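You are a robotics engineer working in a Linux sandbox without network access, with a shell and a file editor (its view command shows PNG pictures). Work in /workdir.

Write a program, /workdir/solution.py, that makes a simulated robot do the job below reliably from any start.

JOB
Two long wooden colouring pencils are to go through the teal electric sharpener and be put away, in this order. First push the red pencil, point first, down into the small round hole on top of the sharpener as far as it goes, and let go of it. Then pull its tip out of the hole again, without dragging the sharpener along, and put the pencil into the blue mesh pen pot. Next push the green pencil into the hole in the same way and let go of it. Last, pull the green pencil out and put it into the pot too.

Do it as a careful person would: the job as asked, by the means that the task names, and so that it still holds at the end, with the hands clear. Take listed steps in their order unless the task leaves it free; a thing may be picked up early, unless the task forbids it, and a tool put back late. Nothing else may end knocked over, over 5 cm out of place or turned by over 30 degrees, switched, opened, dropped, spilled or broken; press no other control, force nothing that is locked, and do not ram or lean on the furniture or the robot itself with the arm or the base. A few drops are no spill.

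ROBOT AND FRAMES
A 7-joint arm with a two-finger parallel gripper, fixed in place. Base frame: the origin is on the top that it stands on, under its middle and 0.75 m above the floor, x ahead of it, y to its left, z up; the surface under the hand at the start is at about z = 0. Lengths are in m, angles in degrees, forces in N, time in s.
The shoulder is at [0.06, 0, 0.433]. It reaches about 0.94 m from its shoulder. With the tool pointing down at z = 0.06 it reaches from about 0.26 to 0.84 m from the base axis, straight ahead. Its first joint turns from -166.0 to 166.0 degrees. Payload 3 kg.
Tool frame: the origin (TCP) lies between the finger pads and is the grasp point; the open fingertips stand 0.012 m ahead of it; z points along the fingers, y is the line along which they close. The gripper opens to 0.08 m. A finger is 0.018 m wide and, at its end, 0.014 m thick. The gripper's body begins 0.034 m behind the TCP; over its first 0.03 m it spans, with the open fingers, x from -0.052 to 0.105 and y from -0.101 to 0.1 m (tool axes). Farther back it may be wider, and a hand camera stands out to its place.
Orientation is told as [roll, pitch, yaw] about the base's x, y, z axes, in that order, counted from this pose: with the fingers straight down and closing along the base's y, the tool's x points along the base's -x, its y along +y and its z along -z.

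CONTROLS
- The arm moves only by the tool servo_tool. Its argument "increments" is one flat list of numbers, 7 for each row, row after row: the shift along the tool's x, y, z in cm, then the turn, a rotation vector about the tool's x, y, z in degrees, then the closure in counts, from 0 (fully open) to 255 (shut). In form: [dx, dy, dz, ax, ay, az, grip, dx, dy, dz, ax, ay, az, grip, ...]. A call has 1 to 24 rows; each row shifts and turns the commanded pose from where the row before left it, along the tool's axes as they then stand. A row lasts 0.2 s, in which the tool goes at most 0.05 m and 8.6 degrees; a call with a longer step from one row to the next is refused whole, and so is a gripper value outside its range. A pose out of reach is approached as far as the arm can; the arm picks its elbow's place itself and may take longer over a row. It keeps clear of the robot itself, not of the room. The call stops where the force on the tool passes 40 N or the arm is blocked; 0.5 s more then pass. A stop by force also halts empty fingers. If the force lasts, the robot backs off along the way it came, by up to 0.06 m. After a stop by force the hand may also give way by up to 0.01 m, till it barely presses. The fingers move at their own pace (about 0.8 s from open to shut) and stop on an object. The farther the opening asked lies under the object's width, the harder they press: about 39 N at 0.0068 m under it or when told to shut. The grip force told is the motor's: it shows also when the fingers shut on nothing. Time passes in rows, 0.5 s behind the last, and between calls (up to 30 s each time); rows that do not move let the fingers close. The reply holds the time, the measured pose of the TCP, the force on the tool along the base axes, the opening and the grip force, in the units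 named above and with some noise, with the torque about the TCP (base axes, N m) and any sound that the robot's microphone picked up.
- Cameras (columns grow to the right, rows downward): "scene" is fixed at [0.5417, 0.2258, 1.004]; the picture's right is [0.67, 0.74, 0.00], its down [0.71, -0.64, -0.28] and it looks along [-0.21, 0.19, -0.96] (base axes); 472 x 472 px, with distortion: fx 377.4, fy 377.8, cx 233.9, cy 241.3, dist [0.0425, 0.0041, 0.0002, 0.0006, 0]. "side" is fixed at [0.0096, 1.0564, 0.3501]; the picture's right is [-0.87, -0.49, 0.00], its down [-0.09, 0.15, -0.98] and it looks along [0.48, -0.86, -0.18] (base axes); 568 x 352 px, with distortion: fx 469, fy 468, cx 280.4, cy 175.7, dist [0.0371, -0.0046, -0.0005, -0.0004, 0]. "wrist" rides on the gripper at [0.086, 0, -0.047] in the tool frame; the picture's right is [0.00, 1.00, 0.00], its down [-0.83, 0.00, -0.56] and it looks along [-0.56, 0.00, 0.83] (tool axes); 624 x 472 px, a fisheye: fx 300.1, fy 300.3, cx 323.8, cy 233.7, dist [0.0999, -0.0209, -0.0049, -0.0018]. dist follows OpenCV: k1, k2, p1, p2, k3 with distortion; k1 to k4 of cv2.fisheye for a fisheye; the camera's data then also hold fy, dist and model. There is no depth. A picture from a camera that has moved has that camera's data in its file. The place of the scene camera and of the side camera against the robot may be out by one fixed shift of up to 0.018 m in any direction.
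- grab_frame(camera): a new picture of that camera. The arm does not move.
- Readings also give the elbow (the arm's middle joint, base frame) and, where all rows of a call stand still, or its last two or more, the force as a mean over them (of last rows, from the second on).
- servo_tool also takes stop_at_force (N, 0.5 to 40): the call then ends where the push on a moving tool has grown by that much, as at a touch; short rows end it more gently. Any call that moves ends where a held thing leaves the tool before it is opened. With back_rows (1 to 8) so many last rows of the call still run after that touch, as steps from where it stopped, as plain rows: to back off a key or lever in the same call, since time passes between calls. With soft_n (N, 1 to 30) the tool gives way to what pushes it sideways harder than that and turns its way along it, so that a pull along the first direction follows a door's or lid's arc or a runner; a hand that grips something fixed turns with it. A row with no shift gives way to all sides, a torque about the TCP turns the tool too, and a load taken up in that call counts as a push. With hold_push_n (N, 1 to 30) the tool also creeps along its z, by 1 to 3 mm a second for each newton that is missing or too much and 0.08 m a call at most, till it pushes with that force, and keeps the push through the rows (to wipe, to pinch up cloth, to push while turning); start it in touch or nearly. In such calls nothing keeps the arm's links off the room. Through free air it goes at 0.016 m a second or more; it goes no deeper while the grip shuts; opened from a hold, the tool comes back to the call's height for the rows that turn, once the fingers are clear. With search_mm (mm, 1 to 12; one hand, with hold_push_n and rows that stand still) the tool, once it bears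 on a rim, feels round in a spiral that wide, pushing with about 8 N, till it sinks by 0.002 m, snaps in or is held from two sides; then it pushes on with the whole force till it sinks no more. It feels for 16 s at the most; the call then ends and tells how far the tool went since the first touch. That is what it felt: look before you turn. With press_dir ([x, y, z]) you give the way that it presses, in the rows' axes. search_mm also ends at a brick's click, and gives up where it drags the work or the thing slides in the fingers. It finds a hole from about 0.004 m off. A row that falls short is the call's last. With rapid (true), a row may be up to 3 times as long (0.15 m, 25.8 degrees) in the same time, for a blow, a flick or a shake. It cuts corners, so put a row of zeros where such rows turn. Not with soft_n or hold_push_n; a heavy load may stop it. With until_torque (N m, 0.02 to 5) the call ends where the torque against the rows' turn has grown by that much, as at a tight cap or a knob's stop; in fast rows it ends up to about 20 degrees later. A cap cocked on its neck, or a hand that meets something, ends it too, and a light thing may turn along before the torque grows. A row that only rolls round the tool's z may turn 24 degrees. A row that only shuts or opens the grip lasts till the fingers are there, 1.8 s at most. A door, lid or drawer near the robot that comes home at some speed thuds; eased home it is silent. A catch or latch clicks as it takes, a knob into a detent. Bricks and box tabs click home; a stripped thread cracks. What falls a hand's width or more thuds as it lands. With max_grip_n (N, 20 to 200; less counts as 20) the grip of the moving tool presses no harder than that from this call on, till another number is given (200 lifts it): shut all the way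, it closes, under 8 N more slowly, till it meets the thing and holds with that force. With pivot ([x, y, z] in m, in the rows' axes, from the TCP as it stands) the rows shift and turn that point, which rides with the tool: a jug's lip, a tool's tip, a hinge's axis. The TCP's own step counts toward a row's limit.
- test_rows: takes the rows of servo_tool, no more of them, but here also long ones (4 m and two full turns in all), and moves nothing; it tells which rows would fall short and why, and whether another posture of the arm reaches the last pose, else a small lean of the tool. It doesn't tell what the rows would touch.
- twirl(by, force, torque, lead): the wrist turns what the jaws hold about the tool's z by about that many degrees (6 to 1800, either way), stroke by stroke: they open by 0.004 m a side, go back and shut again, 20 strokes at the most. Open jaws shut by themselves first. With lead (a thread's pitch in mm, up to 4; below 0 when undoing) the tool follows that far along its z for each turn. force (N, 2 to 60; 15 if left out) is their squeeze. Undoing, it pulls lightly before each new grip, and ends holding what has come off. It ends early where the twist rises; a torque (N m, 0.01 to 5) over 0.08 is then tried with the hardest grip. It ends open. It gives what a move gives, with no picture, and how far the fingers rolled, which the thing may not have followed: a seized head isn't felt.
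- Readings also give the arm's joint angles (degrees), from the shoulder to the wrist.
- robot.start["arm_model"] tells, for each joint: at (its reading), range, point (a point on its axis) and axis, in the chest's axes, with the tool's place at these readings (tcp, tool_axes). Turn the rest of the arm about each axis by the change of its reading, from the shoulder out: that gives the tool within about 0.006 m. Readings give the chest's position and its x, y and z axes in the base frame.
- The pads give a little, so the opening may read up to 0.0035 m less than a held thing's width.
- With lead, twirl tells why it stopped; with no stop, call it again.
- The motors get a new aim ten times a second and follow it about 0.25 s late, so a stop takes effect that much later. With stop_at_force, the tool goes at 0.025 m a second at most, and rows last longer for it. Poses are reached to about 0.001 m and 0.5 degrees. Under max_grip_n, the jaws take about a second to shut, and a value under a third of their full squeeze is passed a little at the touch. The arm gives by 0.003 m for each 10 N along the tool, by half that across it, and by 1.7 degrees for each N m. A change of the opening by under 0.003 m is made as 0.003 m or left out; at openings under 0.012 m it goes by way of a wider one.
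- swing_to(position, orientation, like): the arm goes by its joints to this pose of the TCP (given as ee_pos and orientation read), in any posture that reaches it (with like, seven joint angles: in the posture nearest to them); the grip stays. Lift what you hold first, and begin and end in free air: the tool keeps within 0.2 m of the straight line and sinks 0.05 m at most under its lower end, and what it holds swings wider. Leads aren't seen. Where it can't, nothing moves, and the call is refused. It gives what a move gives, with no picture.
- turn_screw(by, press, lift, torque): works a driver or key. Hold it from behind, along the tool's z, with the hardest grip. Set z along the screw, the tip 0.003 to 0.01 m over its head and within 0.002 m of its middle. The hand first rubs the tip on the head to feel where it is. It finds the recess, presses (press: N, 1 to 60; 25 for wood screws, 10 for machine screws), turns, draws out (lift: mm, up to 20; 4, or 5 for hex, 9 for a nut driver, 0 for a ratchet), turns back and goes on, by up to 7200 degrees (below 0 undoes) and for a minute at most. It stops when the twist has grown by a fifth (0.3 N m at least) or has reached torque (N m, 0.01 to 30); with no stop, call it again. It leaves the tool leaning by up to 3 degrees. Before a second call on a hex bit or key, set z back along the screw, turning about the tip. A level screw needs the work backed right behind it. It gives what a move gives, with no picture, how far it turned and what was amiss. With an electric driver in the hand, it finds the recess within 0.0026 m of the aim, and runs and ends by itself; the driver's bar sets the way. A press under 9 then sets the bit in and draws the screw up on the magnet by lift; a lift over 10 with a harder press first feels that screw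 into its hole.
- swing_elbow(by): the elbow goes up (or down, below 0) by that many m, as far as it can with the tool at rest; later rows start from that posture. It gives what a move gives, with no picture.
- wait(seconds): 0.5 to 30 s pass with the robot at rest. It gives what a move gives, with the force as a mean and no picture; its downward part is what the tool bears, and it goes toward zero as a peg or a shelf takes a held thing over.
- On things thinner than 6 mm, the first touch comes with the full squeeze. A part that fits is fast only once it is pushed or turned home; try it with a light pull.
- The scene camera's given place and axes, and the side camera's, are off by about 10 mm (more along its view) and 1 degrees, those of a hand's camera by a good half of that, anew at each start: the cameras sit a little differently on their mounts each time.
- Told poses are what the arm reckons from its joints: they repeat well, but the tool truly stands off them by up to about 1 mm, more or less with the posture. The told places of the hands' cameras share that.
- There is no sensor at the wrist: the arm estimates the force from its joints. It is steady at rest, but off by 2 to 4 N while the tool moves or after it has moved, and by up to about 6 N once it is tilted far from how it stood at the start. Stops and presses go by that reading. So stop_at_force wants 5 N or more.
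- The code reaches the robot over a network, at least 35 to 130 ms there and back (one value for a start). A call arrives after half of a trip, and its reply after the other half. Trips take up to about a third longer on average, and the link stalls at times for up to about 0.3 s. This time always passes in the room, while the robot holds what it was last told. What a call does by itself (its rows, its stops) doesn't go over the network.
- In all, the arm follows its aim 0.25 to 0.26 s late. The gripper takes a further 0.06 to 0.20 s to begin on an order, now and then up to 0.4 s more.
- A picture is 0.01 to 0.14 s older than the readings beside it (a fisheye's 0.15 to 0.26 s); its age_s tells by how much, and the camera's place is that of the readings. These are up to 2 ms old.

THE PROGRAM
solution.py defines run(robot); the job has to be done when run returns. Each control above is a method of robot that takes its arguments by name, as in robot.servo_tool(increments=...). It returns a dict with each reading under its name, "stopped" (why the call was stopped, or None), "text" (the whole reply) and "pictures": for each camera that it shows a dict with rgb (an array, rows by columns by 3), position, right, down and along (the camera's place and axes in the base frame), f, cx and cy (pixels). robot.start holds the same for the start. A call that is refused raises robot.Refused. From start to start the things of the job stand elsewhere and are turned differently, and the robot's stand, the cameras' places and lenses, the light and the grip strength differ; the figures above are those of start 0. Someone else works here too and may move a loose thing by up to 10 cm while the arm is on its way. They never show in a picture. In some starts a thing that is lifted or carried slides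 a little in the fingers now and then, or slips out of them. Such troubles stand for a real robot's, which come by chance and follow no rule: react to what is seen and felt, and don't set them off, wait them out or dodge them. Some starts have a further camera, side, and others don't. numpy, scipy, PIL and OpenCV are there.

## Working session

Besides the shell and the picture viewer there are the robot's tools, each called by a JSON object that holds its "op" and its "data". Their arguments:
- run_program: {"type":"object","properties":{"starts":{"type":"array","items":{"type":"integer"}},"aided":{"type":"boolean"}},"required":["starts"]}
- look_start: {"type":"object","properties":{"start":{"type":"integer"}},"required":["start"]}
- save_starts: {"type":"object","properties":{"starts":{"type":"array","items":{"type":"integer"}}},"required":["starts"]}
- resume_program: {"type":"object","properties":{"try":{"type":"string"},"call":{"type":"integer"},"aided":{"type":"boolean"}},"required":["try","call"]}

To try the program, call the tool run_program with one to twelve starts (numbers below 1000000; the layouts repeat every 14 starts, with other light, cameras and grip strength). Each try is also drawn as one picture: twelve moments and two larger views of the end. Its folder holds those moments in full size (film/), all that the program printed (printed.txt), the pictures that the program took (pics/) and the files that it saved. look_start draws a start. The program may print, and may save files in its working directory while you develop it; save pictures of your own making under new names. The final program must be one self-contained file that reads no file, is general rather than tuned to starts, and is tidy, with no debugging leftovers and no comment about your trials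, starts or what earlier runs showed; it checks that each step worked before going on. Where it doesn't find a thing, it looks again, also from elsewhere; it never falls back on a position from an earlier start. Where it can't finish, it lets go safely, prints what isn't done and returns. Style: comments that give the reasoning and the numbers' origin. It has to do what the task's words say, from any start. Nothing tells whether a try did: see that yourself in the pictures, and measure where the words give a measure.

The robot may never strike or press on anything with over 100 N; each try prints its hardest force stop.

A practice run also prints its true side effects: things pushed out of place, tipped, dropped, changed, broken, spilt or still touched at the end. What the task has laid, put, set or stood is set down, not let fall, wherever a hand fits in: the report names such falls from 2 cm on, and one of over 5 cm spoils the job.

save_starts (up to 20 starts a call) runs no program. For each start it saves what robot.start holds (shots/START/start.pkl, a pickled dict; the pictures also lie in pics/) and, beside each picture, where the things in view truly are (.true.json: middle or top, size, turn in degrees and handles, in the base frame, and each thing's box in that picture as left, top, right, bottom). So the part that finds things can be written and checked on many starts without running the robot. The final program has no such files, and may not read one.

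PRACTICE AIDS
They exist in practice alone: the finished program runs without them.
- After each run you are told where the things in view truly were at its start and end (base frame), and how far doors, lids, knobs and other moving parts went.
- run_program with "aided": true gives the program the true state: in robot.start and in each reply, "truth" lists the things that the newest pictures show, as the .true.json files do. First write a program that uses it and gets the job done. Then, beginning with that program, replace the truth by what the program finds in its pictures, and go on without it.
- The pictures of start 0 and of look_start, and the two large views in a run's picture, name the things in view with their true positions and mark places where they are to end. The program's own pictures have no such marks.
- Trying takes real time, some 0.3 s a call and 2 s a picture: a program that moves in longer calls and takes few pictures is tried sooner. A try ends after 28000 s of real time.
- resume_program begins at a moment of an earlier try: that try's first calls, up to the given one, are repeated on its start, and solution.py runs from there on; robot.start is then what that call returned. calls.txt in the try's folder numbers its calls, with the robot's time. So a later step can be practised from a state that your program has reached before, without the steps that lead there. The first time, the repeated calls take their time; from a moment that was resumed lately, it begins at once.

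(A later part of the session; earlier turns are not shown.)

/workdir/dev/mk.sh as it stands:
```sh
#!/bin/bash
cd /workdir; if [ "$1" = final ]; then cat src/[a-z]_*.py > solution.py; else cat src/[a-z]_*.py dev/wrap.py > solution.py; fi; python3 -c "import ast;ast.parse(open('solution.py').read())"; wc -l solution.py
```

```bash
cd /workdir && cat src/f_world.py; sed -n 1,220p src/g_job.py
```

```text
# ---------------------------------------------------------------- the desk

class Desk:
    """What a round of pictures from above tells of the desk."""
    HALF = 0.45         # the pictures cover this much round their centre

    def __init__(self, views, centre):
        self.views, self.centre = views, centre
        self.mouth = find_mouth(views, centre, self.HALF)
        self.pot = find_pot(views, centre, self.HALF)
        if self.mouth is None or self.pot is None:
            raise Setback('the sharpener is not seen' if self.mouth is None else 'the pot is not seen')
        # The sharpener's outline, 6 cm up: teal, and no view sees the desk through it.
        points = square(self.mouth, 0.1, 0.004, 0.06).reshape(-1, 3)
        solid = self.shown('teal', points, 0.15) & ~self.shown('warm', points, 0.4) & (apart(points, self.mouth) < 0.1)
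        self.outline = cKDTree(np.vstack([points[solid], self.mouth])[:, :2] - self.mouth[:2])
        potted = {colour: find_potted(views, colour, self.pot) for colour in COLOURS}
        self.potted = {colour: pencil for colour, pencil in potted.items() if pencil}

    def shown(self, tint, points, least):
        return np.max([view.sample(tint, points) for view in self.views], 0) > least

    def clearance(self, points):
        """Least distance from these points to the sharpener, the pot's wall and the pencils in it."""
        z = points[:, 2]
        gaps = [np.hypot(self.outline.query(points[:, :2] - self.mouth[:2])[0], np.maximum(z - MOUTH_Z, 0)),
                np.hypot(apart(points, self.pot) - POT_R, np.maximum(z - POT_H, 0))]
        for tip, axis in self.potted.values():
            nearest = tip + np.clip((points - tip) @ axis, 0, LENGTH)[:, None] * axis
            gaps.append(np.linalg.norm(points - nearest, axis=1) - PENCIL_R)
        return np.min(gaps)

    def doubt(self, points, overviews):
        """Share of the points that are not known to be in free air.

        A point is free if a camera sees the desk, or coloured things on it, through that
        point.  The lamp, the wall and the robot's stand are all grey, white or black.
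        """
        free = self.shown('warm', points, 0.4)
        for view in overviews:      # these are too coarse lower down, and may be out of date there
            free |= (points[:, 2] > 0.15) & (view.sample('warm', points) > 0.4)
        return 1 - free.mean()

    def bare_places(self):
        """Ways to lay a pencil on bare desk, with costs that favour the most open ones."""
        points = square(self.centre, self.HALF, 0.004, PENCIL_R)
        clutter = cKDTree(points[~self.shown('desk', points, 0.4)])
        middles = points[::7, ::7].reshape(-1, 3)
        places = []
        # Turned so against the arm, it can be laid and taken either way round by the last joint.
        for off in (-15, -45, -75, 150, 180):
            axes = level(azimuth_of(middles.T) + off)
            shafts = middles[:, None] + np.linspace(-0.5, 0.5, 15)[:, None] * LENGTH * axes[:, None]
            rooms = clutter.query(shafts, distance_upper_bound=0.1)[0].min(1).clip(max=0.06)
            costs = 1000 * (0.06 - rooms) + 100 * np.abs(np.linalg.norm(middles, axis=1) - 0.55)
            places += [(cost, Pencil(shaft[0], axis))
                       for cost, room, shaft, axis in zip(costs, rooms, shafts, axes) if room > 0.015]
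        return sorted(places, key=lambda place: place[0])[:150]


# ---------------------------------------------------------------- the job

def holding_pose(held, wanted, heading):
    """The tool pose, fingers towards `heading`, that brings the held pencil to the wanted place."""
    axes = attitude(heading, 90 - SLANT)
    axes = turn_onto(axes @ held.axis, wanted.axis) @ axes
    return wanted.tip - axes @ held.tip, axes


def lookout_pose(target, heading):
    """Short of the target and a little to the robot's side of it, with the target near the middle of the picture."""
    across = level(heading + 90)
    inward = across if across @ target < 0 else -across
    return at_height(target - 0.14 * level(heading) + 0.06 * inward, TRAVEL_Z), attitude(heading, 54)


class Job:
    PICK_OPENING = 0.026        # 9 mm to spare on each side of a pencil
    # The best hold: near the back end, so the hand stays above the pot and what is in it,
    # yet with enough of that end left for the camera to measure.
    BEST_AXIS = np.array([np.cos(np.radians(SLANT)), 0, -np.sin(np.radians(SLANT))])
    BEST_HOLD = Pencil([0, 0, 0.003] - 0.14 * BEST_AXIS, BEST_AXIS)

    def __init__(self, robot):
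        self.arm = Arm(robot)
        self.sharpened = set()
        self.desk = self.lamp = None
        self.setbacks = 0
        pictures = robot.start['pictures']
        self.overviews = [View(pictures['scene'])]
        first = [*self.overviews, View(pictures['wrist'])]
        seen = [p for p in (find(first, self.arm.tcp, 0.7) for find in (find_mouth, find_pot)) if p is not None]
        # Look round the middle of the arm's reach, on the side where the things are.
        self.centre = 0.55 * level(azimuth_of(sum(seen) if seen else self.arm.tcp))

    # ---- looking

    def survey(self):
        """Look at the desk from three sides; after a setback, from three other ones."""
        arm = self.arm
        self.desk = None
        arm.rise()
        if not arm.held:
            arm.set_jaws(0.08)
        arm.move(at_height(arm.tcp, SURVEY_Z))
        views = []
        # The hand leans differently in the three, or the camera's height on its mount would not show.
        sides = ((100, 190, 280), (320, 230, 135))[self.setbacks % 2]
        for side, lean, out in zip(sides, (0, 40, 5), (0.085, -0.05, 0.085)):
            heading = azimuth_of(self.centre) + side
            arm.swing(at_height(self.centre + out * level(heading), SURVEY_Z), attitude(heading, lean))
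            views.append(arm.look())
        if len(arm.mount.views) < 3:
            arm.mount.learn(views)
        self.desk = Desk(views, self.centre)
        if self.lamp is None:
            self.look_for_lamp(self.desk.mouth)

    def look_for_lamp(self, mouth):
        """The lamp may hang close to the sharpener, and only views from well above it show its head."""
        outward = azimuth_of(mouth)
        views = []
        for back, aside in ((0.2, 0), (0.04, 0.08), (0.04, -0.08)):
            tcp = at_height(mouth - back * level(outward) + aside * level(outward + 90), 0.62)
            self.arm.swing(tcp, attitude(outward, 28))
            views.append(self.arm.look())
        self.lamp = cKDTree(find_lamp(views, mouth))
        self.overviews += views
        self.arm.swing(at_height(self.centre, SURVEY_Z), attitude(outward, 28))

    def check_unmoved(self, view, near):
        """The plan holds only while the sharpener and the pot stand where they stood."""
        for name, find, known in (('sharpener', find_mouth, self.desk.mouth), ('pot', find_pot, self.desk.pot)):
            found = find([view], near, 0.17)
            if found is not None and apart(found, near) < 0.2 and apart(found, known) > 0.02:
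                raise Setback(f'the {name} has been moved')

    def look_at_held(self, colour):
        """A new picture; it also tells how the pencil sits in the fingers by now."""
        arm = self.arm
        view = arm.look()
        held = measure_held(view, colour, arm.tcp, arm.axes, arm.held)
        if held is None:
            raise Setback('the pencil is not seen in the fingers')
        arm.held = held
        view.blank(Pencil(arm.tcp + arm.axes @ held.tip, arm.axes @ held.axis))
        if not self.fit_for_work(colour):
            raise Setback('the pencil has slid too far in the fingers')
        return view

    def look_ahead(self, name, find, known, heading):
        """On the way to the sharpener or the pot: where it stands now, seen clear of fingers and pencil."""
        arm = self.arm
        arm.rise()
        arm.swing(*lookout_pose(known, heading))
        view = arm.look()
        arm.mount.learn([view])
        found = find([view], known, 0.13)
        if found is None or apart(found, known) > 0.012:
            raise Setback(f'the {name} is no longer where it was')
        return found

    # ---- planning

    def least_stick_out(self, colour):
        """Over the pot, or next to a pencil in it, the hand has to be higher than over the sharpener."""
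        return 0.125 if colour in self.sharpened or self.desk.potted else 0.095

    def fit_for_work(self, colour):
        """Turned too far in the fingers, the pencil hides its own point from the camera."""
        held = self.arm.held
        slant = np.degrees(np.arctan2(-held.axis[2], held.axis[0]))
        return (-4 < slant < (30 if colour in self.sharpened else 23)
                and self.least_stick_out(colour) - 0.012 < stick_out(held) < LENGTH - 0.01)

    def choose(self, options, margin=0.015, wariness=200):
        """The cheapest option (cost, choice, tool poses, further points) with clear, reachable poses.

        Each mm by which the hand comes nearer than `margin` to a thing costs 10; with all
        of the hand where no picture has shown free air, it would cost `wariness`.  The hand
        comes and goes from above, so it keeps away from all that is under the lamp, too.
        """
        rated = []
        for cost, choice, poses, points in options:
            hand = np.vstack([hand_points(*pose, self.PICK_OPENING) for pose in poses])
            room = self.desk.clearance(np.vstack([hand, *points]))
            off_lamp = self.lamp.query(hand[:, :2], distance_upper_bound=0.1)[0].min()
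            if room > margin / 5 and off_lamp > 0.015:
                cost += 10000 * max(margin - room, 0) + 3000 * max(0.1 - off_lamp, 0)
                rated.append((cost + wariness * self.desk.doubt(hand[hand[:, 2] > 0.03], self.overviews), choice, poses))
        for _, choice, poses in sorted(rated, key=lambda option: option[0]):
            if all(self.arm.kinematics.posture(at_height(tcp, z), axes) is not None
                   for tcp, axes in poses for z in {tcp[2], TRAVEL_Z}):
                return choice
        raise Setback('there is no clear way for the hand')

    def grasp_pose(self, pencil, out, way):
        """Fingertips on the desk, `out` from the point; the camera over the back end if `way` is 1."""
        axes = attitude(azimuth_of(way * pencil.axis), -SLANT)
        height = 0.012 * np.cos(np.radians(SLANT)) + 0.009 * np.sin(np.radians(SLANT))   # fingertip's corner
        return at_height(pencil.tip + out * pencil.axis + 0.002 * way * pencil.axis, height), axes

    def plan_grasp(self, colour, pencil, ways=(1, -1)):
        """Where along the pencil to take it, and which way round.

        The gripper is 0.2 m wide and comes down to 4 cm above the desk.  Where that rules out
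        a hold fit for the work, any other hold serves to take the pencil to a roomier place.
        """
        def option(out, way):
            tcp, axes = self.grasp_pose(pencil, out, way)
            feet = lattice([-0.01, 0, 0.01], [-0.028, -0.02, -0.012, 0.012, 0.02, 0.028], [0.012]) @ axes.T + tcp
            final = way == 1 and self.least_stick_out(colour) - 1e-6 < out < 0.146
            # Costs are in mm of distance from the ideal hold; laying the pencil down counts as 80.
            cost = 1000 * abs(out - 0.135) if final else 80 + 200 * abs(out - LENGTH / 2)
            cost += 300 * np.mean(~self.desk.shown('desk', feet * [1, 1, 0], 0.4))
            return cost, (out, way), [(tcp, axes)], []

        return self.choose((option(out, way) for way in ways for out in np.arange(0.03, 0.161, 0.005)), 0.025, 1000)

    def headings(self, target):
        """Headings for the level hand with their costs.  The wrist is most at ease about 55 degrees off the arm."""
        best = (55, 40, 70)[self.setbacks % 3]
        return [(azimuth_of(target - self.arm.kinematics.points[1]) + side * off, abs(off - best) + 10 * (side > 0))
                for side in (-1, 1) for off in range(25, 101, 15)]

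    def heading_at_sharpener(self, held):
        mouth = self.desk.mouth
        return self.choose(
            (cost, heading, [lookout_pose(mouth, heading),
                             *(holding_pose(held, Pencil(mouth + z * UP, UP), heading) for z in (0.06, -BORE_DEPTH))], [])
            for heading, cost in self.headings(mouth))

    # ---- on the desk

    def touch_desk(self, tcp, axes):
        """Lower the hand from nearby till it touches the desk, which should be with the TCP at `tcp`."""
        arm = self.arm
        if arm.move(tcp + 0.004 * UP, axes, step=0.005, guard=10) and arm.tcp[2] > tcp[2] + 0.007:
            raise Setback('something is in the way above the desk')
        for _ in range(3):      # the force reading is rough: a stop that comes too high is tried again
            arm.move(at_height(tcp, tcp[2] - 0.003), step=0.0005, guard=5)
            if arm.tcp[2] < tcp[2] + 0.002:
                break

    def pick_up(self, colour):
        arm = self.arm
        pencil = find_lying(self.desk.views, colour, self.centre, Desk.HALF)
        if pencil is None:
            raise Setback('the pencil is not seen')
        out, way = self.plan_grasp(colour, pencil)

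        def still_there(found):
            if found is None or apart(found.tip, pencil.tip) > 0.02:
                raise Setback('the pencil is no longer where it was')
            return found

        # Leaning by 34 degrees, the hand has its camera look straight down, from 0.097 m to its side.
        axes = attitude(azimuth_of(way * pencil.axis), 34)
        arm.travel(at_height(pencil.tip + (LENGTH / 2 - 0.045 * way) * pencil.axis, 0.23), axes)
        view = arm.look()
        arm.mount.learn([view])
        pencil = still_there(measure_lying(view, colour, pencil.tip + LENGTH / 2 * pencil.axis, azimuth_of(pencil.axis)))
        self.check_unmoved(view, pencil.tip + out * pencil.axis)
        out, way = self.plan_grasp(colour, pencil, [way])
        tcp, axes = self.grasp_pose(pencil, out, way)

        arm.move(at_height(tcp, 0.18), axes)
        view = arm.look()
        still_there(follow_lying(view, colour, pencil))
        self.check_unmoved(view, tcp)
        arm.set_jaws(self.PICK_OPENING)
        if arm.move(at_height(tcp, 0.07), axes, guard=10):
            raise Setback('something is in the way above the pencil')
        pencil = still_there(follow_lying(arm.look(), colour, pencil))
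        self.touch_desk(*self.grasp_pose(pencil, out, way))
        arm.grip(pencil)
        arm.move(arm.tcp + 0.02 * UP, step=0.005)

    def lay_down(self):
        """Set the held pencil down where the hand has room all along it."""
```

```bash
cd /workdir && sed -n '221,$p' src/g_job.py; cat dev/wrap.py
```

```text
        arm, held = self.arm, self.arm.held
        way = np.sign(held.axis[0])
        # The hand may tip no further than at a pick, or its camera would touch the desk.
        slant = np.clip(np.degrees(np.arcsin(-way * held.axis[2])), -SLANT, SLANT)

        def option(cost, pencil):
            axes = attitude(azimuth_of(way * pencil.axis), -slant)
            ends = np.array([held.tip, held.tip + LENGTH * held.axis]) @ axes.T
            lowest = min(ends[:, 2].min() - PENCIL_R, hand_points(0, axes, 0)[:, 2].min())
            pose = at_height(pencil.tip - ends[0], -lowest), axes
            return cost, pose, [pose, self.grasp_pose(pencil, 0.135, 1)], []

        tcp, axes = self.choose((option(*place) for place in self.desk.bare_places()), 0.035, 1000)
        arm.travel(at_height(tcp, 0.2), axes)
        self.check_unmoved(arm.look(), tcp)
        arm.move(tcp + 0.05 * UP, axes)
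        self.touch_desk(tcp, axes)
        arm.set_jaws(self.PICK_OPENING)
        arm.move(arm.tcp + 0.02 * UP, step=0.01)

    # ---- at the sharpener

    def find_mouth_again(self, views):
        """From close by, where fingers and pencil cover much of the funnel, and at times all of it."""
        known = self.desk.mouth
        mouth = find_mouth(views, known, 0, hidden=4)
        if mouth is not None and apart(mouth, known) < 0.006:
            self.desk.mouth = mouth
        elif share(views, 'teal', disc(known, 0.006), 0.15) > 0.3 or share(views, 'yellow', disc(known, 0.02), 0.45) > 0.15:
            raise Setback('the sharpener is no longer where it was')
        return self.desk.mouth

    def aim_at_mouth(self, colour, heading):
        """Bring the pencil upright over the funnel, by pictures that show both."""
        arm = self.arm
        gap = 0.06
        for _ in range(6):
            view = self.look_at_held(colour)
            mouth = self.find_mouth_again([view])
            miss = apart(arm.tcp + arm.axes @ arm.held.tip, mouth)
            upright = angle_between(arm.axes @ arm.held.axis, UP) < 2
            if gap < 0.02 and miss < 0.0013 and upright:        # the bore leaves 1.3 mm of play
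                return
            if miss < 0.008:
                gap = 0.015
            arm.move(*holding_pose(arm.held, Pencil(mouth + gap * UP, UP), heading), step=0.015)
        if gap > 0.02 or miss > 0.003:      # the funnel still takes up that much
            raise Setback('the point does not settle over the hole')

    def push_in(self, colour):
        """Push the pencil to the bottom of the hole and let go of it.  Returns the hand's heading."""
        arm = self.arm
        heading = self.heading_at_sharpener(arm.held)
        self.desk.mouth = self.look_ahead('sharpener', find_mouth, self.desk.mouth, heading)
        arm.move(*holding_pose(arm.held, Pencil(self.desk.mouth + 0.06 * UP, UP), heading))
        self.aim_at_mouth(colour, heading)

        aim, axes = arm.tcp, arm.axes

        def sunk(depth):
            """The TCP's place with the point that deep in the hole."""
            return at_height(aim, MOUTH_Z - depth - (axes @ arm.held.tip)[2])

        if arm.move(sunk(0.01), axes, step=0.003, guard=12) and arm.tcp[2] > sunk(0.005)[2]:
            raise Setback('the point has missed the hole')
        # Some 20 mm down, the shaft's shoulder may catch on the bore's edge.  A slow push of
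        # about 10 N gets it past; failing that, it is tried again a little to each side.
        for aside in (0 * UP, *(0.0012 * level(heading + np.arange(0, 360, 90)))):
            arm.move(sunk(0.013) + aside, axes, step=0.003, guard=12)
            arm.move(sunk(BORE_DEPTH - 0.006) + aside, axes, step=0.001, guard=16)
            if arm.tcp[2] < sunk(BORE_DEPTH - 0.009)[2]:
                break
        else:
            raise Setback('the pencil did not go into the hole')
        if not arm.move(arm.tcp - 0.022 * UP, step=0.001, guard=10):
            raise Setback('the bottom of the hole was not felt')
        arm.set_jaws(0.07)
        return heading

    def look_at_standing(self, colour, heading, travel):
        """Measure the free-standing pencil from two places just behind it."""
        arm = self.arm
        tcp, axes = holding_pose(self.BEST_HOLD, Pencil(self.desk.mouth - BORE_DEPTH * UP, UP), heading)
        behind = tcp - 0.05 * level(heading) + 0.03 * UP
        if travel:
            self.desk.mouth = self.look_ahead('sharpener', find_mouth, self.desk.mouth, heading)
            arm.move(behind + 0.03 * UP - 0.03 * level(heading), axes)
        else:
            arm.move(arm.tcp - 0.04 * level(heading))
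        views = []
        for side in (-0.025, 0.025):
            arm.move(behind + side * axes[:, 1], axes)
            views.append(arm.look())
        pencil = find_standing(views, colour, self.find_mouth_again(views))
        if pencil is None:
            raise Setback('the pencil does not stand in the sharpener')
        return pencil

    def pull_out(self, colour, pencil, heading):
        """Take the standing pencil and draw it out along its own line."""
        arm = self.arm
        # The pencil leans as far as the bore allows.  Pushed any further, it would lever the
        # sharpener over, so the fingers meet where they bring it part of the way upright.
        across = level(heading + 90)
        axis = unit(pencil.axis - 0.4 * (pencil.axis @ across) * across)
        throat = pencil.tip + 0.025 * pencil.axis
        pencil = Pencil(throat - 0.025 * axis, axis)
        tcp, axes = holding_pose(self.BEST_HOLD, pencil, heading)
        arm.move(tcp - 0.04 * axes[:, 2], axes)
        arm.move(tcp, axes, step=0.015)
        arm.grip(pencil)
        # It comes out freely; any pull worth the name would be lifting the sharpener.
        if arm.move(arm.tcp + (BORE_DEPTH + 0.02) * axis, step=0.004, guard=12):
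            arm.set_jaws(0.07)
            raise Setback('the pencil is stuck in the sharpener')
        self.find_mouth_again([self.look_at_held(colour)])
        arm.move(*lookout_pose(self.desk.mouth, heading))       # back the way it came, before any swing

    # ---- at the pot

    def put_away(self, colour):
        """Stand the pencil on the pot's floor, leaning a little, so that it settles away from the hand."""
        arm, desk = self.arm, self.desk

        def standing(heading, lean, aside, height=0.0):
            """The point stays near the pot's middle line, where an error in the hold matters least."""
            axis = np.cos(np.radians(lean)) * UP + np.sin(np.radians(lean)) * level(heading)
            return Pencil(desk.pot + aside * level(heading + 90) - 0.005 * level(heading) + (POT_FLOOR + height) * UP, axis)

        def option(cost, *choice):
            tip, axis = standing(*choice)
            swept = tip + lattice(np.arange(0.01, LENGTH, 0.005), np.arange(0, 0.1, 0.005)) @ [axis, UP]
            return cost, choice, [lookout_pose(desk.pot, choice[0]), holding_pose(arm.held, Pencil(tip, axis), choice[0])], [swept]

        choice = self.choose(option(cost + 2 * (14 - lean) + 500 * abs(aside), heading, lean, aside)
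                             for heading, cost in self.headings(desk.pot)
                             for lean in (14, 8) for aside in (0, -0.017, 0.017))
        heading = choice[0]
        desk.pot = self.look_ahead('pot', find_pot, desk.pot, heading)
        self.look_at_held(colour)

        def look_down():
            if pot_has_moved(self.look_at_held(colour), desk.pot):
                raise Setback('the pot is no longer where it was')

        for height in (0.18, 0.11):     # clear of a pencil in the pot, then just above the rim
            arm.move(*holding_pose(arm.held, standing(*choice, height), heading))
            look_down()
        tcp, axes = holding_pose(arm.held, standing(*choice), heading)
        arm.move(tcp + 0.11 * UP, axes)
        if arm.move(tcp + 0.012 * UP, axes, step=0.005, guard=7) and arm.tcp[2] > tcp[2] + 0.018:
            raise Setback('the pencil met something on its way into the pot')
        arm.move(tcp - 0.005 * UP, axes, step=0.001, guard=5)
        look_down()
        arm.set_jaws(self.PICK_OPENING)
        arm.move(arm.tcp - 0.05 * axes[:, 2] + 0.02 * UP, step=0.015)

    # ---- the whole

    def advance(self, colour):
        """Carry on with this pencil from wherever it is."""
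        arm, desk = self.arm, self.desk
        if not arm.held and find_standing(desk.views, colour, desk.mouth):
            heading = self.heading_at_sharpener(self.BEST_HOLD)
            self.pull_out(colour, self.look_at_standing(colour, heading, travel=True), heading)
        elif not arm.held:
            self.pick_up(colour)
        if not self.fit_for_work(colour):
            self.lay_down()
            return
        if colour not in self.sharpened:
            heading = self.push_in(colour)
            pencil = self.look_at_standing(colour, heading, travel=False)
            # Caught by its shoulder it would stand 19 mm higher; the pictures are good to some 8 mm.
            if pencil.tip[2] < MOUTH_Z - BORE_DEPTH + 0.013:
                self.sharpened.add(colour)
            self.pull_out(colour, pencil, heading)
        if colour not in self.sharpened:
            raise Setback('the pencil stood short of the bottom')
        self.put_away(colour)

    def finish(self, colour):
        """Work at this pencil till a look from above shows it in the pot.  Tells whether it got there."""
        for _ in range(12):
            try:
                if self.desk is None:
                    self.survey()
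                if not self.arm.held and colour in self.desk.potted:
                    return True
                self.advance(colour)
            except Setback as setback:
                print(f'{colour} pencil: {setback}')
                self.setbacks += 1
            self.desk = None
            if self.arm.knocks > 1:     # something unseen is in the way: do not keep running into it
                break
        return False

    def withdraw(self):
        """Leave nothing in the fingers, and the hand clear of everything."""
        arm = self.arm
        with suppress(Setback):
            if arm.held:
                self.survey()
                self.lay_down()
        with suppress(Setback):
            if arm.held:        # no better place is known: down till it rests on something
                arm.move(at_height(arm.tcp, 0), step=0.005, guard=7)
                arm.set_jaws(self.PICK_OPENING)
        with suppress(Setback):
            arm.rise()


def run(robot):
    job = Job(robot)
    potted = list(takewhile(job.finish, COLOURS))
    job.withdraw()
    for colour in COLOURS:
        if colour not in job.sharpened:
            print(f'Not done: the {colour} pencil has not been through the sharpener.')
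        if colour not in potted:
            print(f'Not done: the {colour} pencil is not in the pot.')
    if job.sharpened == set(potted) == set(COLOURS):
        print('Both pencils have been through the sharpener and stand in the pot.')


# ======== development wrapper (not part of the final program)
import time, pickle, sys, traceback, functools
_run = run
class _Spy:
    def __init__(s, robot):
        s.r = robot; s.start = robot.start; s.Refused = robot.Refused; s.log = [('start', robot.start)]; s.n = 0
    def __getattr__(s, name):
        def call(**kw):
            rep = getattr(s.r, name)(**kw); s.n += 1
            st = [f.name for f in traceback.extract_stack() if f.name in _STEPS]
            tag = '/'.join(st[-2:]) + ':' + name
            s.log.append((tag, rep))
            if 'ee_pos' in rep and name != 'wait':
                print(' ', s.n, tag, rep['clock'], rep['ee_pos'], rep['orientation'], 'F', rep['wrist_force'], 'w', rep['width'], (rep['stopped'] or '')[:110], [l for l in rep['text'].split('\n') if 'sound' in l or 'hear' in l or 'micro' in l] or '')
            return rep
        return call
_STEPS = set('survey look_for_lamp look_ahead pick_up lay_down push_in aim_at_mouth look_at_standing pull_out put_away touch_desk withdraw'.split())
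def _fmt(x):
    if isinstance(x, Pencil): return 'P(%.1f %.1f %.1f | %.3f %.3f %.3f)' % (*x.tip * 1000, *x.axis)
    if isinstance(x, np.ndarray): return str(x.round(4)).replace('\n', '')
    if isinstance(x, (tuple, list)): return '(' + ','.join(map(_fmt, x)) + ')'
    return '%.3f' % x if isinstance(x, float) else str(x)
def _trace(f):
    @functools.wraps(f)
    def g(*a, **k):
        t = time.process_time(); r = f(*a, **k)
        print('    >', f.__name__, [x for x in a if isinstance(x, str)] or '', _fmt(r), '%.1fs' % (time.process_time() - t)); return r
    return g
def run(robot):
    out = sys.stdout; sys.stdout = open('out.txt', 'w', buffering=1)
    G = globals()
    for n in 'share find_mouth find_pot find_lying measure_lying follow_lying measure_held find_standing find_potted'.split(): G[n] = _trace(G[n])
    for c, n in ((Job, 'choose'), ): setattr(c, n, _trace(getattr(c, n)))
    _l = Mount.learn
    def learn(s, v): _l(s, v); print('    > mount', (s.error[:3]*1000).round(1), np.degrees(s.error[3:]).round(2), len(s.views), len(s.pairs))
    Mount.learn = learn
    spy = _Spy(robot)
    try: _run(spy)
    except Exception: traceback.print_exc(file=sys.stdout)
    finally:
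        pickle.dump(spy.log, open('log.pkl', 'wb')); sys.stdout.close(); sys.stdout = out
        print(''.join(l for l in open('out.txt') if l[0] != ' ')[-900:], 'calls', spy.n)
```

```bash
cd /workdir && ls runs | tr '\n' ' '; echo; ls runs/016_start14; grep -h "touch_desk" runs/01[56]_*/out.txt | cut -c1-230 | head -30; echo; grep -h "touch_desk" runs/01[2356]_*/out.txt | grep -i "40" | grep -v "grown" | cut -c1-260 | head
```

```text
002_start0 003_start1 003_start10 003_start11 003_start12 003_start2 003_start3 003_start4 003_start5 003_start6 003_start7 003_start8 003_start9 004_start8 005_start1 005_start10 005_start13 005_start2 005_start22 005_start3 005_start4 005_start5 005_start7 006_start3 007_start0 008_start0 009_start1 009_start2 009_start3 009_start4 009_start5 009_start6 010_start4 011_start4 011_start5 012_start2 012_start3 012_start5 012_start7 012_start8 012_start9 013_start1 013_start10 013_start6 013_start8 014_start1 014_start13 014_start22 014_start36 014_start6 014_start8 015_start10 015_start11 015_start12 015_start13 015_start16 015_start8 016_start14 016_start15 016_start17 016_start18 016_start19 016_start20 016_start21 016_start23 016_start24 016_start25 016_start26 016_start27 017_start0 017_start1 017_start10 017_start13 017_start2 017_start4 017_start5 017_start6 017_start8 017_start9 
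calls.txt
film
film.png
log.pkl
out.txt
pics
printed.txt
solution.py
  34 pick_up/touch_desk:servo_tool 57.9 [0.5726, 0.4317, 0.0181] [-0.1, -12.0, -45.2] F [1.0, 0.1, 0.7] w 0.0259  
  35 pick_up/touch_desk:servo_tool 61.1 [0.5722, 0.4315, 0.0138] [-0.1, -12.0, -45.2] F [1.0, 0.9, 0.1] w 0.0259 stopped in row 13: the force on the tool changed by as much as was asked; the commanded pose now lies on the r 
  44 lay_down/touch_desk:servo_tool 82.5 [0.4808, 0.471, 0.018] [0.1, -11.9, -135.7] F [0.8, -0.5, 0.5] w 0.007  
  45 lay_down/touch_desk:servo_tool 85.9 [0.4798, 0.4717, 0.0139] [0.1, -11.9, -135.7] F [0.9, -0.4, 0.1] w 0.007 stopped in row 13: the force on the tool changed by as much as was asked; the commanded pose now lies on the r 
  71 pick_up/touch_desk:servo_tool 136.3 [0.4137, 0.4066, 0.0183] [0.0, -12.0, 44.2] F [1.1, 0.9, -1.0] w 0.0262  
  72 pick_up/touch_desk:servo_tool 139.4 [0.4133, 0.4067, 0.0137] [0.0, -11.9, 44.2] F [1.0, 0.6, -0.4] w 0.0262 stopped in row 12: the force on the tool changed by as much as was asked; the commanded pose now lies on the r 
  151 pick_up/touch_desk:servo_tool 260.7 [0.3263, 0.309, 0.0179] [0.1, -12.3, 135.0] F [0.6, -0.3, -0.3] w 0.0261  
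  152 pick_up/touch_desk:servo_tool 263.9 [0.3263, 0.3092, 0.014] [0.1, -12.3, 134.9] F [0.6, 0.1, 0.5] w 0.026 stopped in row 13: the force on the tool changed by as much as was asked; the commanded pose now lies on the r 
  33 pick_up/touch_desk:servo_tool 53.3 [0.5442, 0.3887, 0.0173] [0.0, -12.0, -45.3] F [-0.2, 0.4, 3.7] w 0.0258  
  34 pick_up/touch_desk:servo_tool 56.3 [0.5456, 0.3896, 0.0142] [0.0, -12.0, -45.2] F [0.0, 0.1, 3.3] w 0.0258 stopped in row 12: the force on the tool changed by as much as was asked; the commanded pose now lies on the r 
  43 lay_down/touch_desk:servo_tool 72.2 [0.3321, 0.3721, 0.0185] [0.1, -12.1, 0.7] F [-1.3, 0.9, 2.5] w 0.0068  
  44 lay_down/touch_desk:servo_tool 75.5 [0.3316, 0.372, 0.0139] [0.1, -12.1, 0.7] F [-2.0, 1.1, 1.3] w 0.0068 stopped in row 14: the force on the tool changed by as much as was asked; the commanded pose now lies on the r 
  70 pick_up/touch_desk:servo_tool 117.9 [0.4158, 0.3725, 0.018] [0.1, -11.9, -179.3] F [-0.5, 1.1, 1.5] w 0.0256  
  71 pick_up/touch_desk:servo_tool 121.0 [0.416, 0.372, 0.0141] [0.0, -11.9, -179.2] F [-0.5, 1.7, 0.0] w 0.0256 stopped in row 13: the force on the tool changed by as much as was asked; the commanded pose now lies on the r 
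  144 pick_up/touch_desk:servo_tool 236.0 [0.2904, 0.2737, 0.0172] [0.2, -11.7, 135.1] F [-0.3, 1.6, 1.6] w 0.026  
  145 pick_up/touch_desk:servo_tool 238.8 [0.2921, 0.2741, 0.0141] [0.2, -11.6, 135.1] F [0.8, 1.0, 1.3] w 0.026 stopped in row 11: the force on the tool changed by as much as was asked; the commanded pose now lies on the r 
  33 pick_up/touch_desk:servo_tool 52.7 [0.5726, 0.3612, 0.0172] [-0.2, -12.0, -45.1] F [1.3, -2.8, 0.8] w 0.0263  
  34 pick_up/touch_desk:servo_tool 55.9 [0.5719, 0.3616, 0.0137] [-0.2, -12.0, -45.1] F [0.9, -2.9, 1.2] w 0.0263 stopped in row 13: the force on the tool changed by as much as was asked; the commanded pose now lies on the r 
  43 lay_down/touch_desk:servo_tool 76.0 [0.4367, 0.381, 0.0179] [0.0, -12.0, -167.1] F [0.9, -0.7, 0.5] w 0.0068  
  44 lay_down/touch_desk:servo_tool 79.4 [0.4371, 0.3809, 0.0137] [0.0, -12.0, -167.1] F [1.0, -1.4, -1.0] w 0.0068 stopped in row 14: the force on the tool changed by as much as was asked; the commanded pose now lies on the r 
  70 pick_up/touch_desk:servo_tool 128.2 [0.345, 0.3609, 0.0178] [0.1, -11.8, 12.9] F [0.9, -0.5, 0.3] w 0.0257  
  71 pick_up/touch_desk:servo_tool 131.2 [0.3455, 0.3605, 0.014] [0.1, -11.8, 12.9] F [0.3, -0.7, 0.0] w 0.0257 stopped in row 13: the force on the tool changed by as much as was asked; the commanded pose now lies on the r 
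  157 pick_up/touch_desk:servo_tool 252.7 [0.3266, 0.2389, 0.0173] [-0.3, -11.9, 134.9] F [0.4, -1.1, -0.5] w 0.0256  
  158 pick_up/touch_desk:servo_tool 255.2 [0.3266, 0.2388, 0.0139] [-0.2, -11.9, 134.9] F [0.7, -0.6, 0.6] w 0.0256 stopped in row 9: the force on the tool changed by as much as was asked; the commanded pose now lies on the ro 
  33 pick_up/touch_desk:servo_tool 54.0 [0.5692, 0.4362, 0.0173] [0.1, -12.1, -46.0] F [0.4, 0.0, 2.8] w 0.0257  
  34 pick_up/touch_desk:servo_tool 57.3 [0.5686, 0.4358, 0.014] [0.1, -12.1, -46.0] F [1.0, -0.7, 3.2] w 0.0257 stopped in row 13: the force on the tool changed by as much as was asked; the commanded pose now lies on the r 
  43 lay_down/touch_desk:servo_tool 74.7 [0.2201, 0.3081, 0.0193] [0.0, -11.9, -27.7] F [0.7, 0.0, 2.2] w 0.0068  
  44 lay_down/touch_desk:servo_tool 78.5 [0.2207, 0.3077, 0.0139] [0.0, -11.9, -27.7] F [0.2, -0.3, 2.1] w 0.0068 stopped in row 16: the force on the tool changed by as much as was asked; the commanded pose now lies on the r 
  70 pick_up/touch_desk:servo_tool 120.9 [0.3086, 0.2618, 0.0172] [0.3, -12.0, 151.9] F [0.9, 0.7, 2.4] w 0.0264  
  71 pick_up/touch_desk:servo_tool 123.6 [0.3089, 0.262, 0.0142] [0.3, -12.0, 151.8] F [1.5, -0.1, 2.3] w 0.0264 stopped in row 11: the force on the tool changed by as much as was asked; the commanded pose now lies on the r 

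  135 pick_up/touch_desk:servo_tool 223.7 [0.3258, 0.2385, 0.014] [0.2, -12.1, 134.8] F [1.7, -2.7, -0.9] w 0.0255 stopped in row 10: the force on the tool passed its limit at 40 N (the readings are from after the stop); the  
  24 pick_up/touch_desk:servo_tool 40.3 [0.5753, 0.4301, 0.0179] [-0.1, -11.7, -45.2] F [0.2, -0.9, 0.1] w 0.0264  
  23 pick_up/touch_desk:servo_tool 40.1 [0.559, 0.3755, 0.0178] [0.0, -12.2, -45.5] F [0.4, 1.1, -0.5] w 0.0261  
  33 lay_down/touch_desk:servo_tool 63.8 [0.3984, 0.4055, 0.0193] [-0.2, -11.9, -134.4] F [0.9, 0.5, 0.4] w 0.006  
  34 lay_down/touch_desk:servo_tool 65.5 [0.3985, 0.4057, 0.0174] [-0.2, -11.9, -134.4] F [-0.1, 0.5, 0.9] w 0.006 stopped in row 6: the force on the tool changed by as much as was asked; the commanded pose now lies on the ro 
  35 lay_down/touch_desk:servo_tool 67.1 [0.3984, 0.4057, 0.0173] [-0.2, -11.9, -134.4] F [-0.3, 0.0, 0.7] w 0.006 stopped in row 5: the force on the tool changed by as much as was asked; the commanded pose now lies on the ro 
  36 lay_down/touch_desk:servo_tool 68.7 [0.3985, 0.4057, 0.0173] [-0.2, -11.8, -134.4] F [-0.6, -0.1, 1.5] w 0.006 stopped in row 5: the force on the tool changed by as much as was asked; the commanded pose now lies on the ro 
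  71 pick_up/touch_desk:servo_tool 136.3 [0.4137, 0.4066, 0.0183] [0.0, -12.0, 44.2] F [1.1, 0.9, -1.0] w 0.0262  
  72 pick_up/touch_desk:servo_tool 139.4 [0.4133, 0.4067, 0.0137] [0.0, -11.9, 44.2] F [1.0, 0.6, -0.4] w 0.0262 stopped in row 12: the force on the tool changed by as much as was asked; the commanded pose now lies on the r 
  43 lay_down/touch_desk:servo_tool 79.4 [0.4026, 0.3767, 0.0184] [0.0, -11.8, -165.1] F [0.7, 0.5, -0.4] w 0.007  
```

```bash
cd /workdir && cat dev/fault.py dev/faults1.py; cat dev/depth.py; cat dev/moves.py
```

```text
# ======== fault injection (development only)
_MOUTHS=[(.473,.18),(.495,.14),(.539,.198),(.549,.251),(.516,.229),(.575,.174),(.596,.172),(.581,.293),(.77,.094),(.522,.214),(.597,.278),(.553,.265),(.578,.218),(.561,.254)]
def _hook(name, when, nth, action):
    f = getattr(Job, name); n = [0]
    def g(self, *a, **k):
        n[0] += 1; hit = n[0] == nth
        if hit and when == 'before': print('FAULT before', name, nth); action(self, None)
        r = f(self, *a, **k)
        if hit and when == 'after': print('FAULT after', name, nth); r = action(self, r)
        return r
    setattr(Job, name, g)
def _drop(job, r):
    job.arm.robot.servo_tool(increments=[0,0,0,0,0,0,205]*3); job.arm.robot.servo_tool(increments=[0,0,0,0,0,0,255]*3); return r
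def _lift_drop(job, r): job.arm.rise(); return _drop(job, r)
def _shift(dx, dy): return lambda job, r: r + np.array([dx, dy, 0])
def _fail(job, r): raise Setback('injected')
_job_init = Job.__init__
def _init(self, robot):
    _job_init(self, robot)
    m = [t for t in robot.start['truth'] if t['name'] == "sharpener's mouth"][0]['top']
    layout = int(np.argmin([np.hypot(m[0]-x, m[1]-y) for x, y in _MOUTHS]))
    for f in _FAULTS.get(layout, []): _hook(*f)
Job.__init__ = _init
_FAULTS={0:[('pick_up','after',1,_drop),('pick_up','after',3,_lift_drop)],
 1:[('look_ahead','after',1,_drop)],
 2:[('aim_at_mouth','before',1,_drop)],
 4:[('aim_at_mouth','after',2,_drop)],
 5:[('look_ahead','after',2,_drop)],
 6:[('pull_out','after',2,_drop)],
 9:[('look_ahead','after',1,_shift(.03,.03)),('look_ahead','after',3,_shift(.02,-.02))],
 10:[('look_ahead','after',1,_shift(.0,.015)),('look_ahead','after',3,_shift(-.05,.0))],
 13:[('push_in','after',1,_fail),('push_in','after',3,_fail)],
 8:[('push_in','after',1,_fail),('look_at_standing','after',3,_fail)]}
from lib import *
import sys
for run in sys.argv[1:]:
    L=pickle.load(open(f'/workdir/runs/{run}/log.pkl','rb')); out=[]; k=0
    for i,(tag,r) in enumerate(L):
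        if tag.endswith('look_at_standing:grab_frame'):
            k+=1
            if k%2: continue
            for t in r['truth']:
                if 'colouring' in t['name'] and t['centre'][2]>.14: out.append('%d %s foot %.3f tilt %d'%(i,t['name'][:5],t['foot_top_z'][0],t['tilt']))
    print(run,out)
import sys,pickle,numpy as np
for run in sys.argv[1:]:
    L=pickle.load(open(f'/workdir/runs/{run}/log.pkl','rb')); last=None; P={}
    for i,(tag,r) in enumerate(L):
        if 'ee_pos' in r: last=r
        for t in r.get('truth',[]):
            n=t['name']
            if n in('pen pot',"sharpener's mouth"):
                c=np.array(t.get('centre',t.get('top')))
                if n in P and np.linalg.norm(c-P[n][0])>0.0025: print(run[4:],n,'calls',P[n][1],'->',i,tag[:30],last['clock'],P[n][0],c)
                P[n]=(c,i)
```

```bash
cd /workdir && grep -l "passed its limit" runs/*/out.txt; grep -h "passed its limit" runs/*/out.txt | cut -c1-200; cat runs/016_start14/printed.txt; head -5 runs/016_start14/calls.txt | cut -c1-200; python3 - <<'E'
import glob,re,numpy as np
z=[];n=0
for f in glob.glob('/workdir/runs/01[23567]_*/out.txt'):
    for l in open(f):
        if 'pick_up/touch_desk' in l and 'stopped' in l:
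            z.append(float(re.search(r'\[(.*?)\]',l).group(1).split(',')[2]))
z=np.array(z);print(len(z),np.percentile(z,[0,5,25,50,75,95,100]))
E
```

```text
runs/005_start4/out.txt
runs/009_start1/out.txt
runs/012_start5/out.txt
runs/012_start8/out.txt
runs/016_start27/out.txt
runs/017_start6/out.txt
move t 24.2 p [0.3124 0.3259 0.014 ] err [0.9546 0.3454 9.    ] [-0.07  0.07 -0.18] q [ 27.4  45.2  16.4 142.4  -4.2  -5.1 -91.3] F [0.1, -2.2, 1.0] w 0.0332 0.1 stopped in row 7: the force on the too
  99 pick_up/touch_desk:servo_tool 147.0 [0.3231, 0.2418, 0.0138] [0.0, -12.0, 134.8] F [0.6, -1.5, 0.5] w 0.026 stopped in row 6: the force on the tool passed its limit at 40 N (the readings are from
  135 pick_up/touch_desk:servo_tool 223.7 [0.3258, 0.2385, 0.014] [0.2, -12.1, 134.8] F [1.7, -2.7, -0.9] w 0.0255 stopped in row 10: the force on the tool passed its limit at 40 N (the readings are f
  148 put_away/look_ahead:swing_to 235.8 [0.7788, 0.0965, 0.3431] [-7.5, 72.7, 138.3] F [0.7, -0.3, 0.6] w 0.0063 the force on the tool passed its limit at 40 N (the readings are from after the stop);
green pencil: the arm was stopped: the force on the tool passed its limit at 40 N (the readings are from after the stop); the commanded pose is now the measured one
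  149 survey:servo_tool 236.9 [0.7792, 0.0987, 0.3502] [-20.6, 72.0, 126.1] F [-0.1, -0.2, -1.6] w 0.0063 stopped in row 3: the force on the tool passed its limit at 40 N (the readings are from after 
green pencil: the arm was stopped: stopped in row 3: the force on the tool passed its limit at 40 N (the readings are from after the stop); the commanded pose is now the measured one
  150 survey:servo_tool 238.0 [0.7778, 0.102, 0.3582] [-33.9, 70.6, 114.5] F [1.7, 0.6, -1.1] w 0.0063 stopped in row 3: the force on the tool passed its limit at 59 N (the readings are from after the
green pencil: the arm was stopped: stopped in row 3: the force on the tool passed its limit at 59 N (the readings are from after the stop); the commanded pose is now the measured one
  151 survey:servo_tool 239.1 [0.7772, 0.1039, 0.3665] [-45.4, 68.3, 104.3] F [-0.3, 0.7, -1.1] w 0.0063 stopped in row 3: the force on the tool passed its limit at 49 N (the readings are from after t
green pencil: the arm was stopped: stopped in row 3: the force on the tool passed its limit at 49 N (the readings are from after the stop); the commanded pose is now the measured one
  152 survey:servo_tool 240.2 [0.7767, 0.1056, 0.3744] [-55.3, 65.7, 95.8] F [1.7, 1.7, -1.5] w 0.0063 stopped in row 3: the force on the tool passed its limit at 60 N (the readings are from after the
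green pencil: the arm was stopped: stopped in row 3: the force on the tool passed its limit at 60 N (the readings are from after the stop); the commanded pose is now the measured one
  153 survey:servo_tool 241.3 [0.7765, 0.1066, 0.3806] [-61.7, 62.9, 90.4] F [2.0, 0.5, -1.8] w 0.0063 stopped in row 3: the force on the tool passed its limit at 42 N (the readings are from after the
green pencil: the arm was stopped: stopped in row 3: the force on the tool passed its limit at 42 N (the readings are from after the stop); the commanded pose is now the measured one
  154 survey:servo_tool 242.4 [0.7757, 0.1089, 0.3888] [-69.2, 59.7, 84.3] F [0.7, -1.5, -2.7] w 0.0063 stopped in row 3: the force on the tool passed its limit at 42 N (the readings are from after th
green pencil: the arm was stopped: stopped in row 3: the force on the tool passed its limit at 42 N (the readings are from after the stop); the commanded pose is now the measured one
  155 survey:servo_tool 243.5 [0.7754, 0.1118, 0.3965] [-73.6, 56.9, 80.9] F [3.1, 1.4, -2.1] w 0.0063 stopped in row 3: the force on the tool passed its limit at 40 N (the readings are from after the
green pencil: the arm was stopped: stopped in row 3: the force on the tool passed its limit at 40 N (the readings are from after the stop); the commanded pose is now the measured one
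  156 survey:servo_tool 244.6 [0.7753, 0.1129, 0.4016] [-75.8, 54.7, 79.1] F [1.4, 1.8, -0.7] w 0.0063 stopped in row 2: the force on the tool passed its limit at 40 N (the readings are from after the
green pencil: the arm was stopped: stopped in row 2: the force on the tool passed its limit at 40 N (the readings are from after the stop); the commanded pose is now the measured one
  157 survey:servo_tool 245.7 [0.7743, 0.1153, 0.4121] [-79.2, 50.6, 76.4] F [-0.9, 0.5, -1.4] w 0.0063 stopped in row 2: the force on the tool passed its limit at 40 N (the readings are from after th
green pencil: the arm was stopped: stopped in row 2: the force on the tool passed its limit at 40 N (the readings are from after the stop); the commanded pose is now the measured one
  158 survey:servo_tool 246.8 [0.7734, 0.1195, 0.4275] [-79.1, 49.7, 76.1] F [2.3, 7.8, 10.5] w 0.0063 stopped in row 2: the force on the tool passed its limit at 41 N (the readings are from after the
green pencil: the arm was stopped: stopped in row 2: the force on the tool passed its limit at 41 N (the readings are from after the stop); the commanded pose is now the measured one
  71 pick_up/touch_desk:servo_tool 117.7 [0.3081, 0.2615, 0.0142] [0.0, -11.6, 152.4] F [2.4, 0.5, -0.2] w 0.0257 stopped in row 9: the force on the tool passed its limit at 40 N (the readings are fro
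  44 lay_down/touch_desk:servo_tool 75.1 [0.405, 0.3754, 0.014] [0.0, -11.9, 27.5] F [-1.7, 1.3, 0.8] w 0.007 stopped in row 12: the force on the tool passed its limit at 40 N (the readings are from a
Both pencils have been through the sharpener and stand in the pot.
 calls 175
1 2.0 s servo_tool
2 3.3 s servo_tool
3 4.9 s swing_to
4 6.0 s wait
5 6.0 s grab_frame
94 [0.0134 0.0137 0.0139 0.014  0.0141 0.0146 0.0148]
```

```bash
cd /workdir && cp -r src dev/src_v17 && dev/mk.sh final && awk 'length>115{print FILENAME":"FNR": "length}' src/*.py; python3 -m pyflakes solution.py 2>&1 | head; python3 -m pycodestyle --max-line-length=120 solution.py 2>&1 | head -30; grep -n -i -E "trial|start [0-9]|earlier|run [0-9]|debug|tried" solution.py
```

```text
1185 solution.py
src/c_find.py:53: 122
src/c_find.py:62: 125
src/c_find.py:76: 127
src/d_held.py:20: 122
src/d_held.py:57: 116
src/d_held.py:106: 116
src/e_arm.py:96: 118
src/f_world.py:15: 119
src/g_job.py:11: 117
src/g_job.py:130: 121
src/g_job.py:158: 116
src/g_job.py:161: 116
src/g_job.py:163: 116
src/g_job.py:170: 122
src/g_job.py:202: 121
src/g_job.py:249: 124
src/g_job.py:348: 124
src/g_job.py:353: 131
python3.13: No module named pyflakes
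python3.13: No module named pycodestyle
921:        for _ in range(3):      # the force reading is rough: a stop that comes too high is tried again
1028:        # about 10 N gets it past; failing that, it is tried again a little to each side.
```

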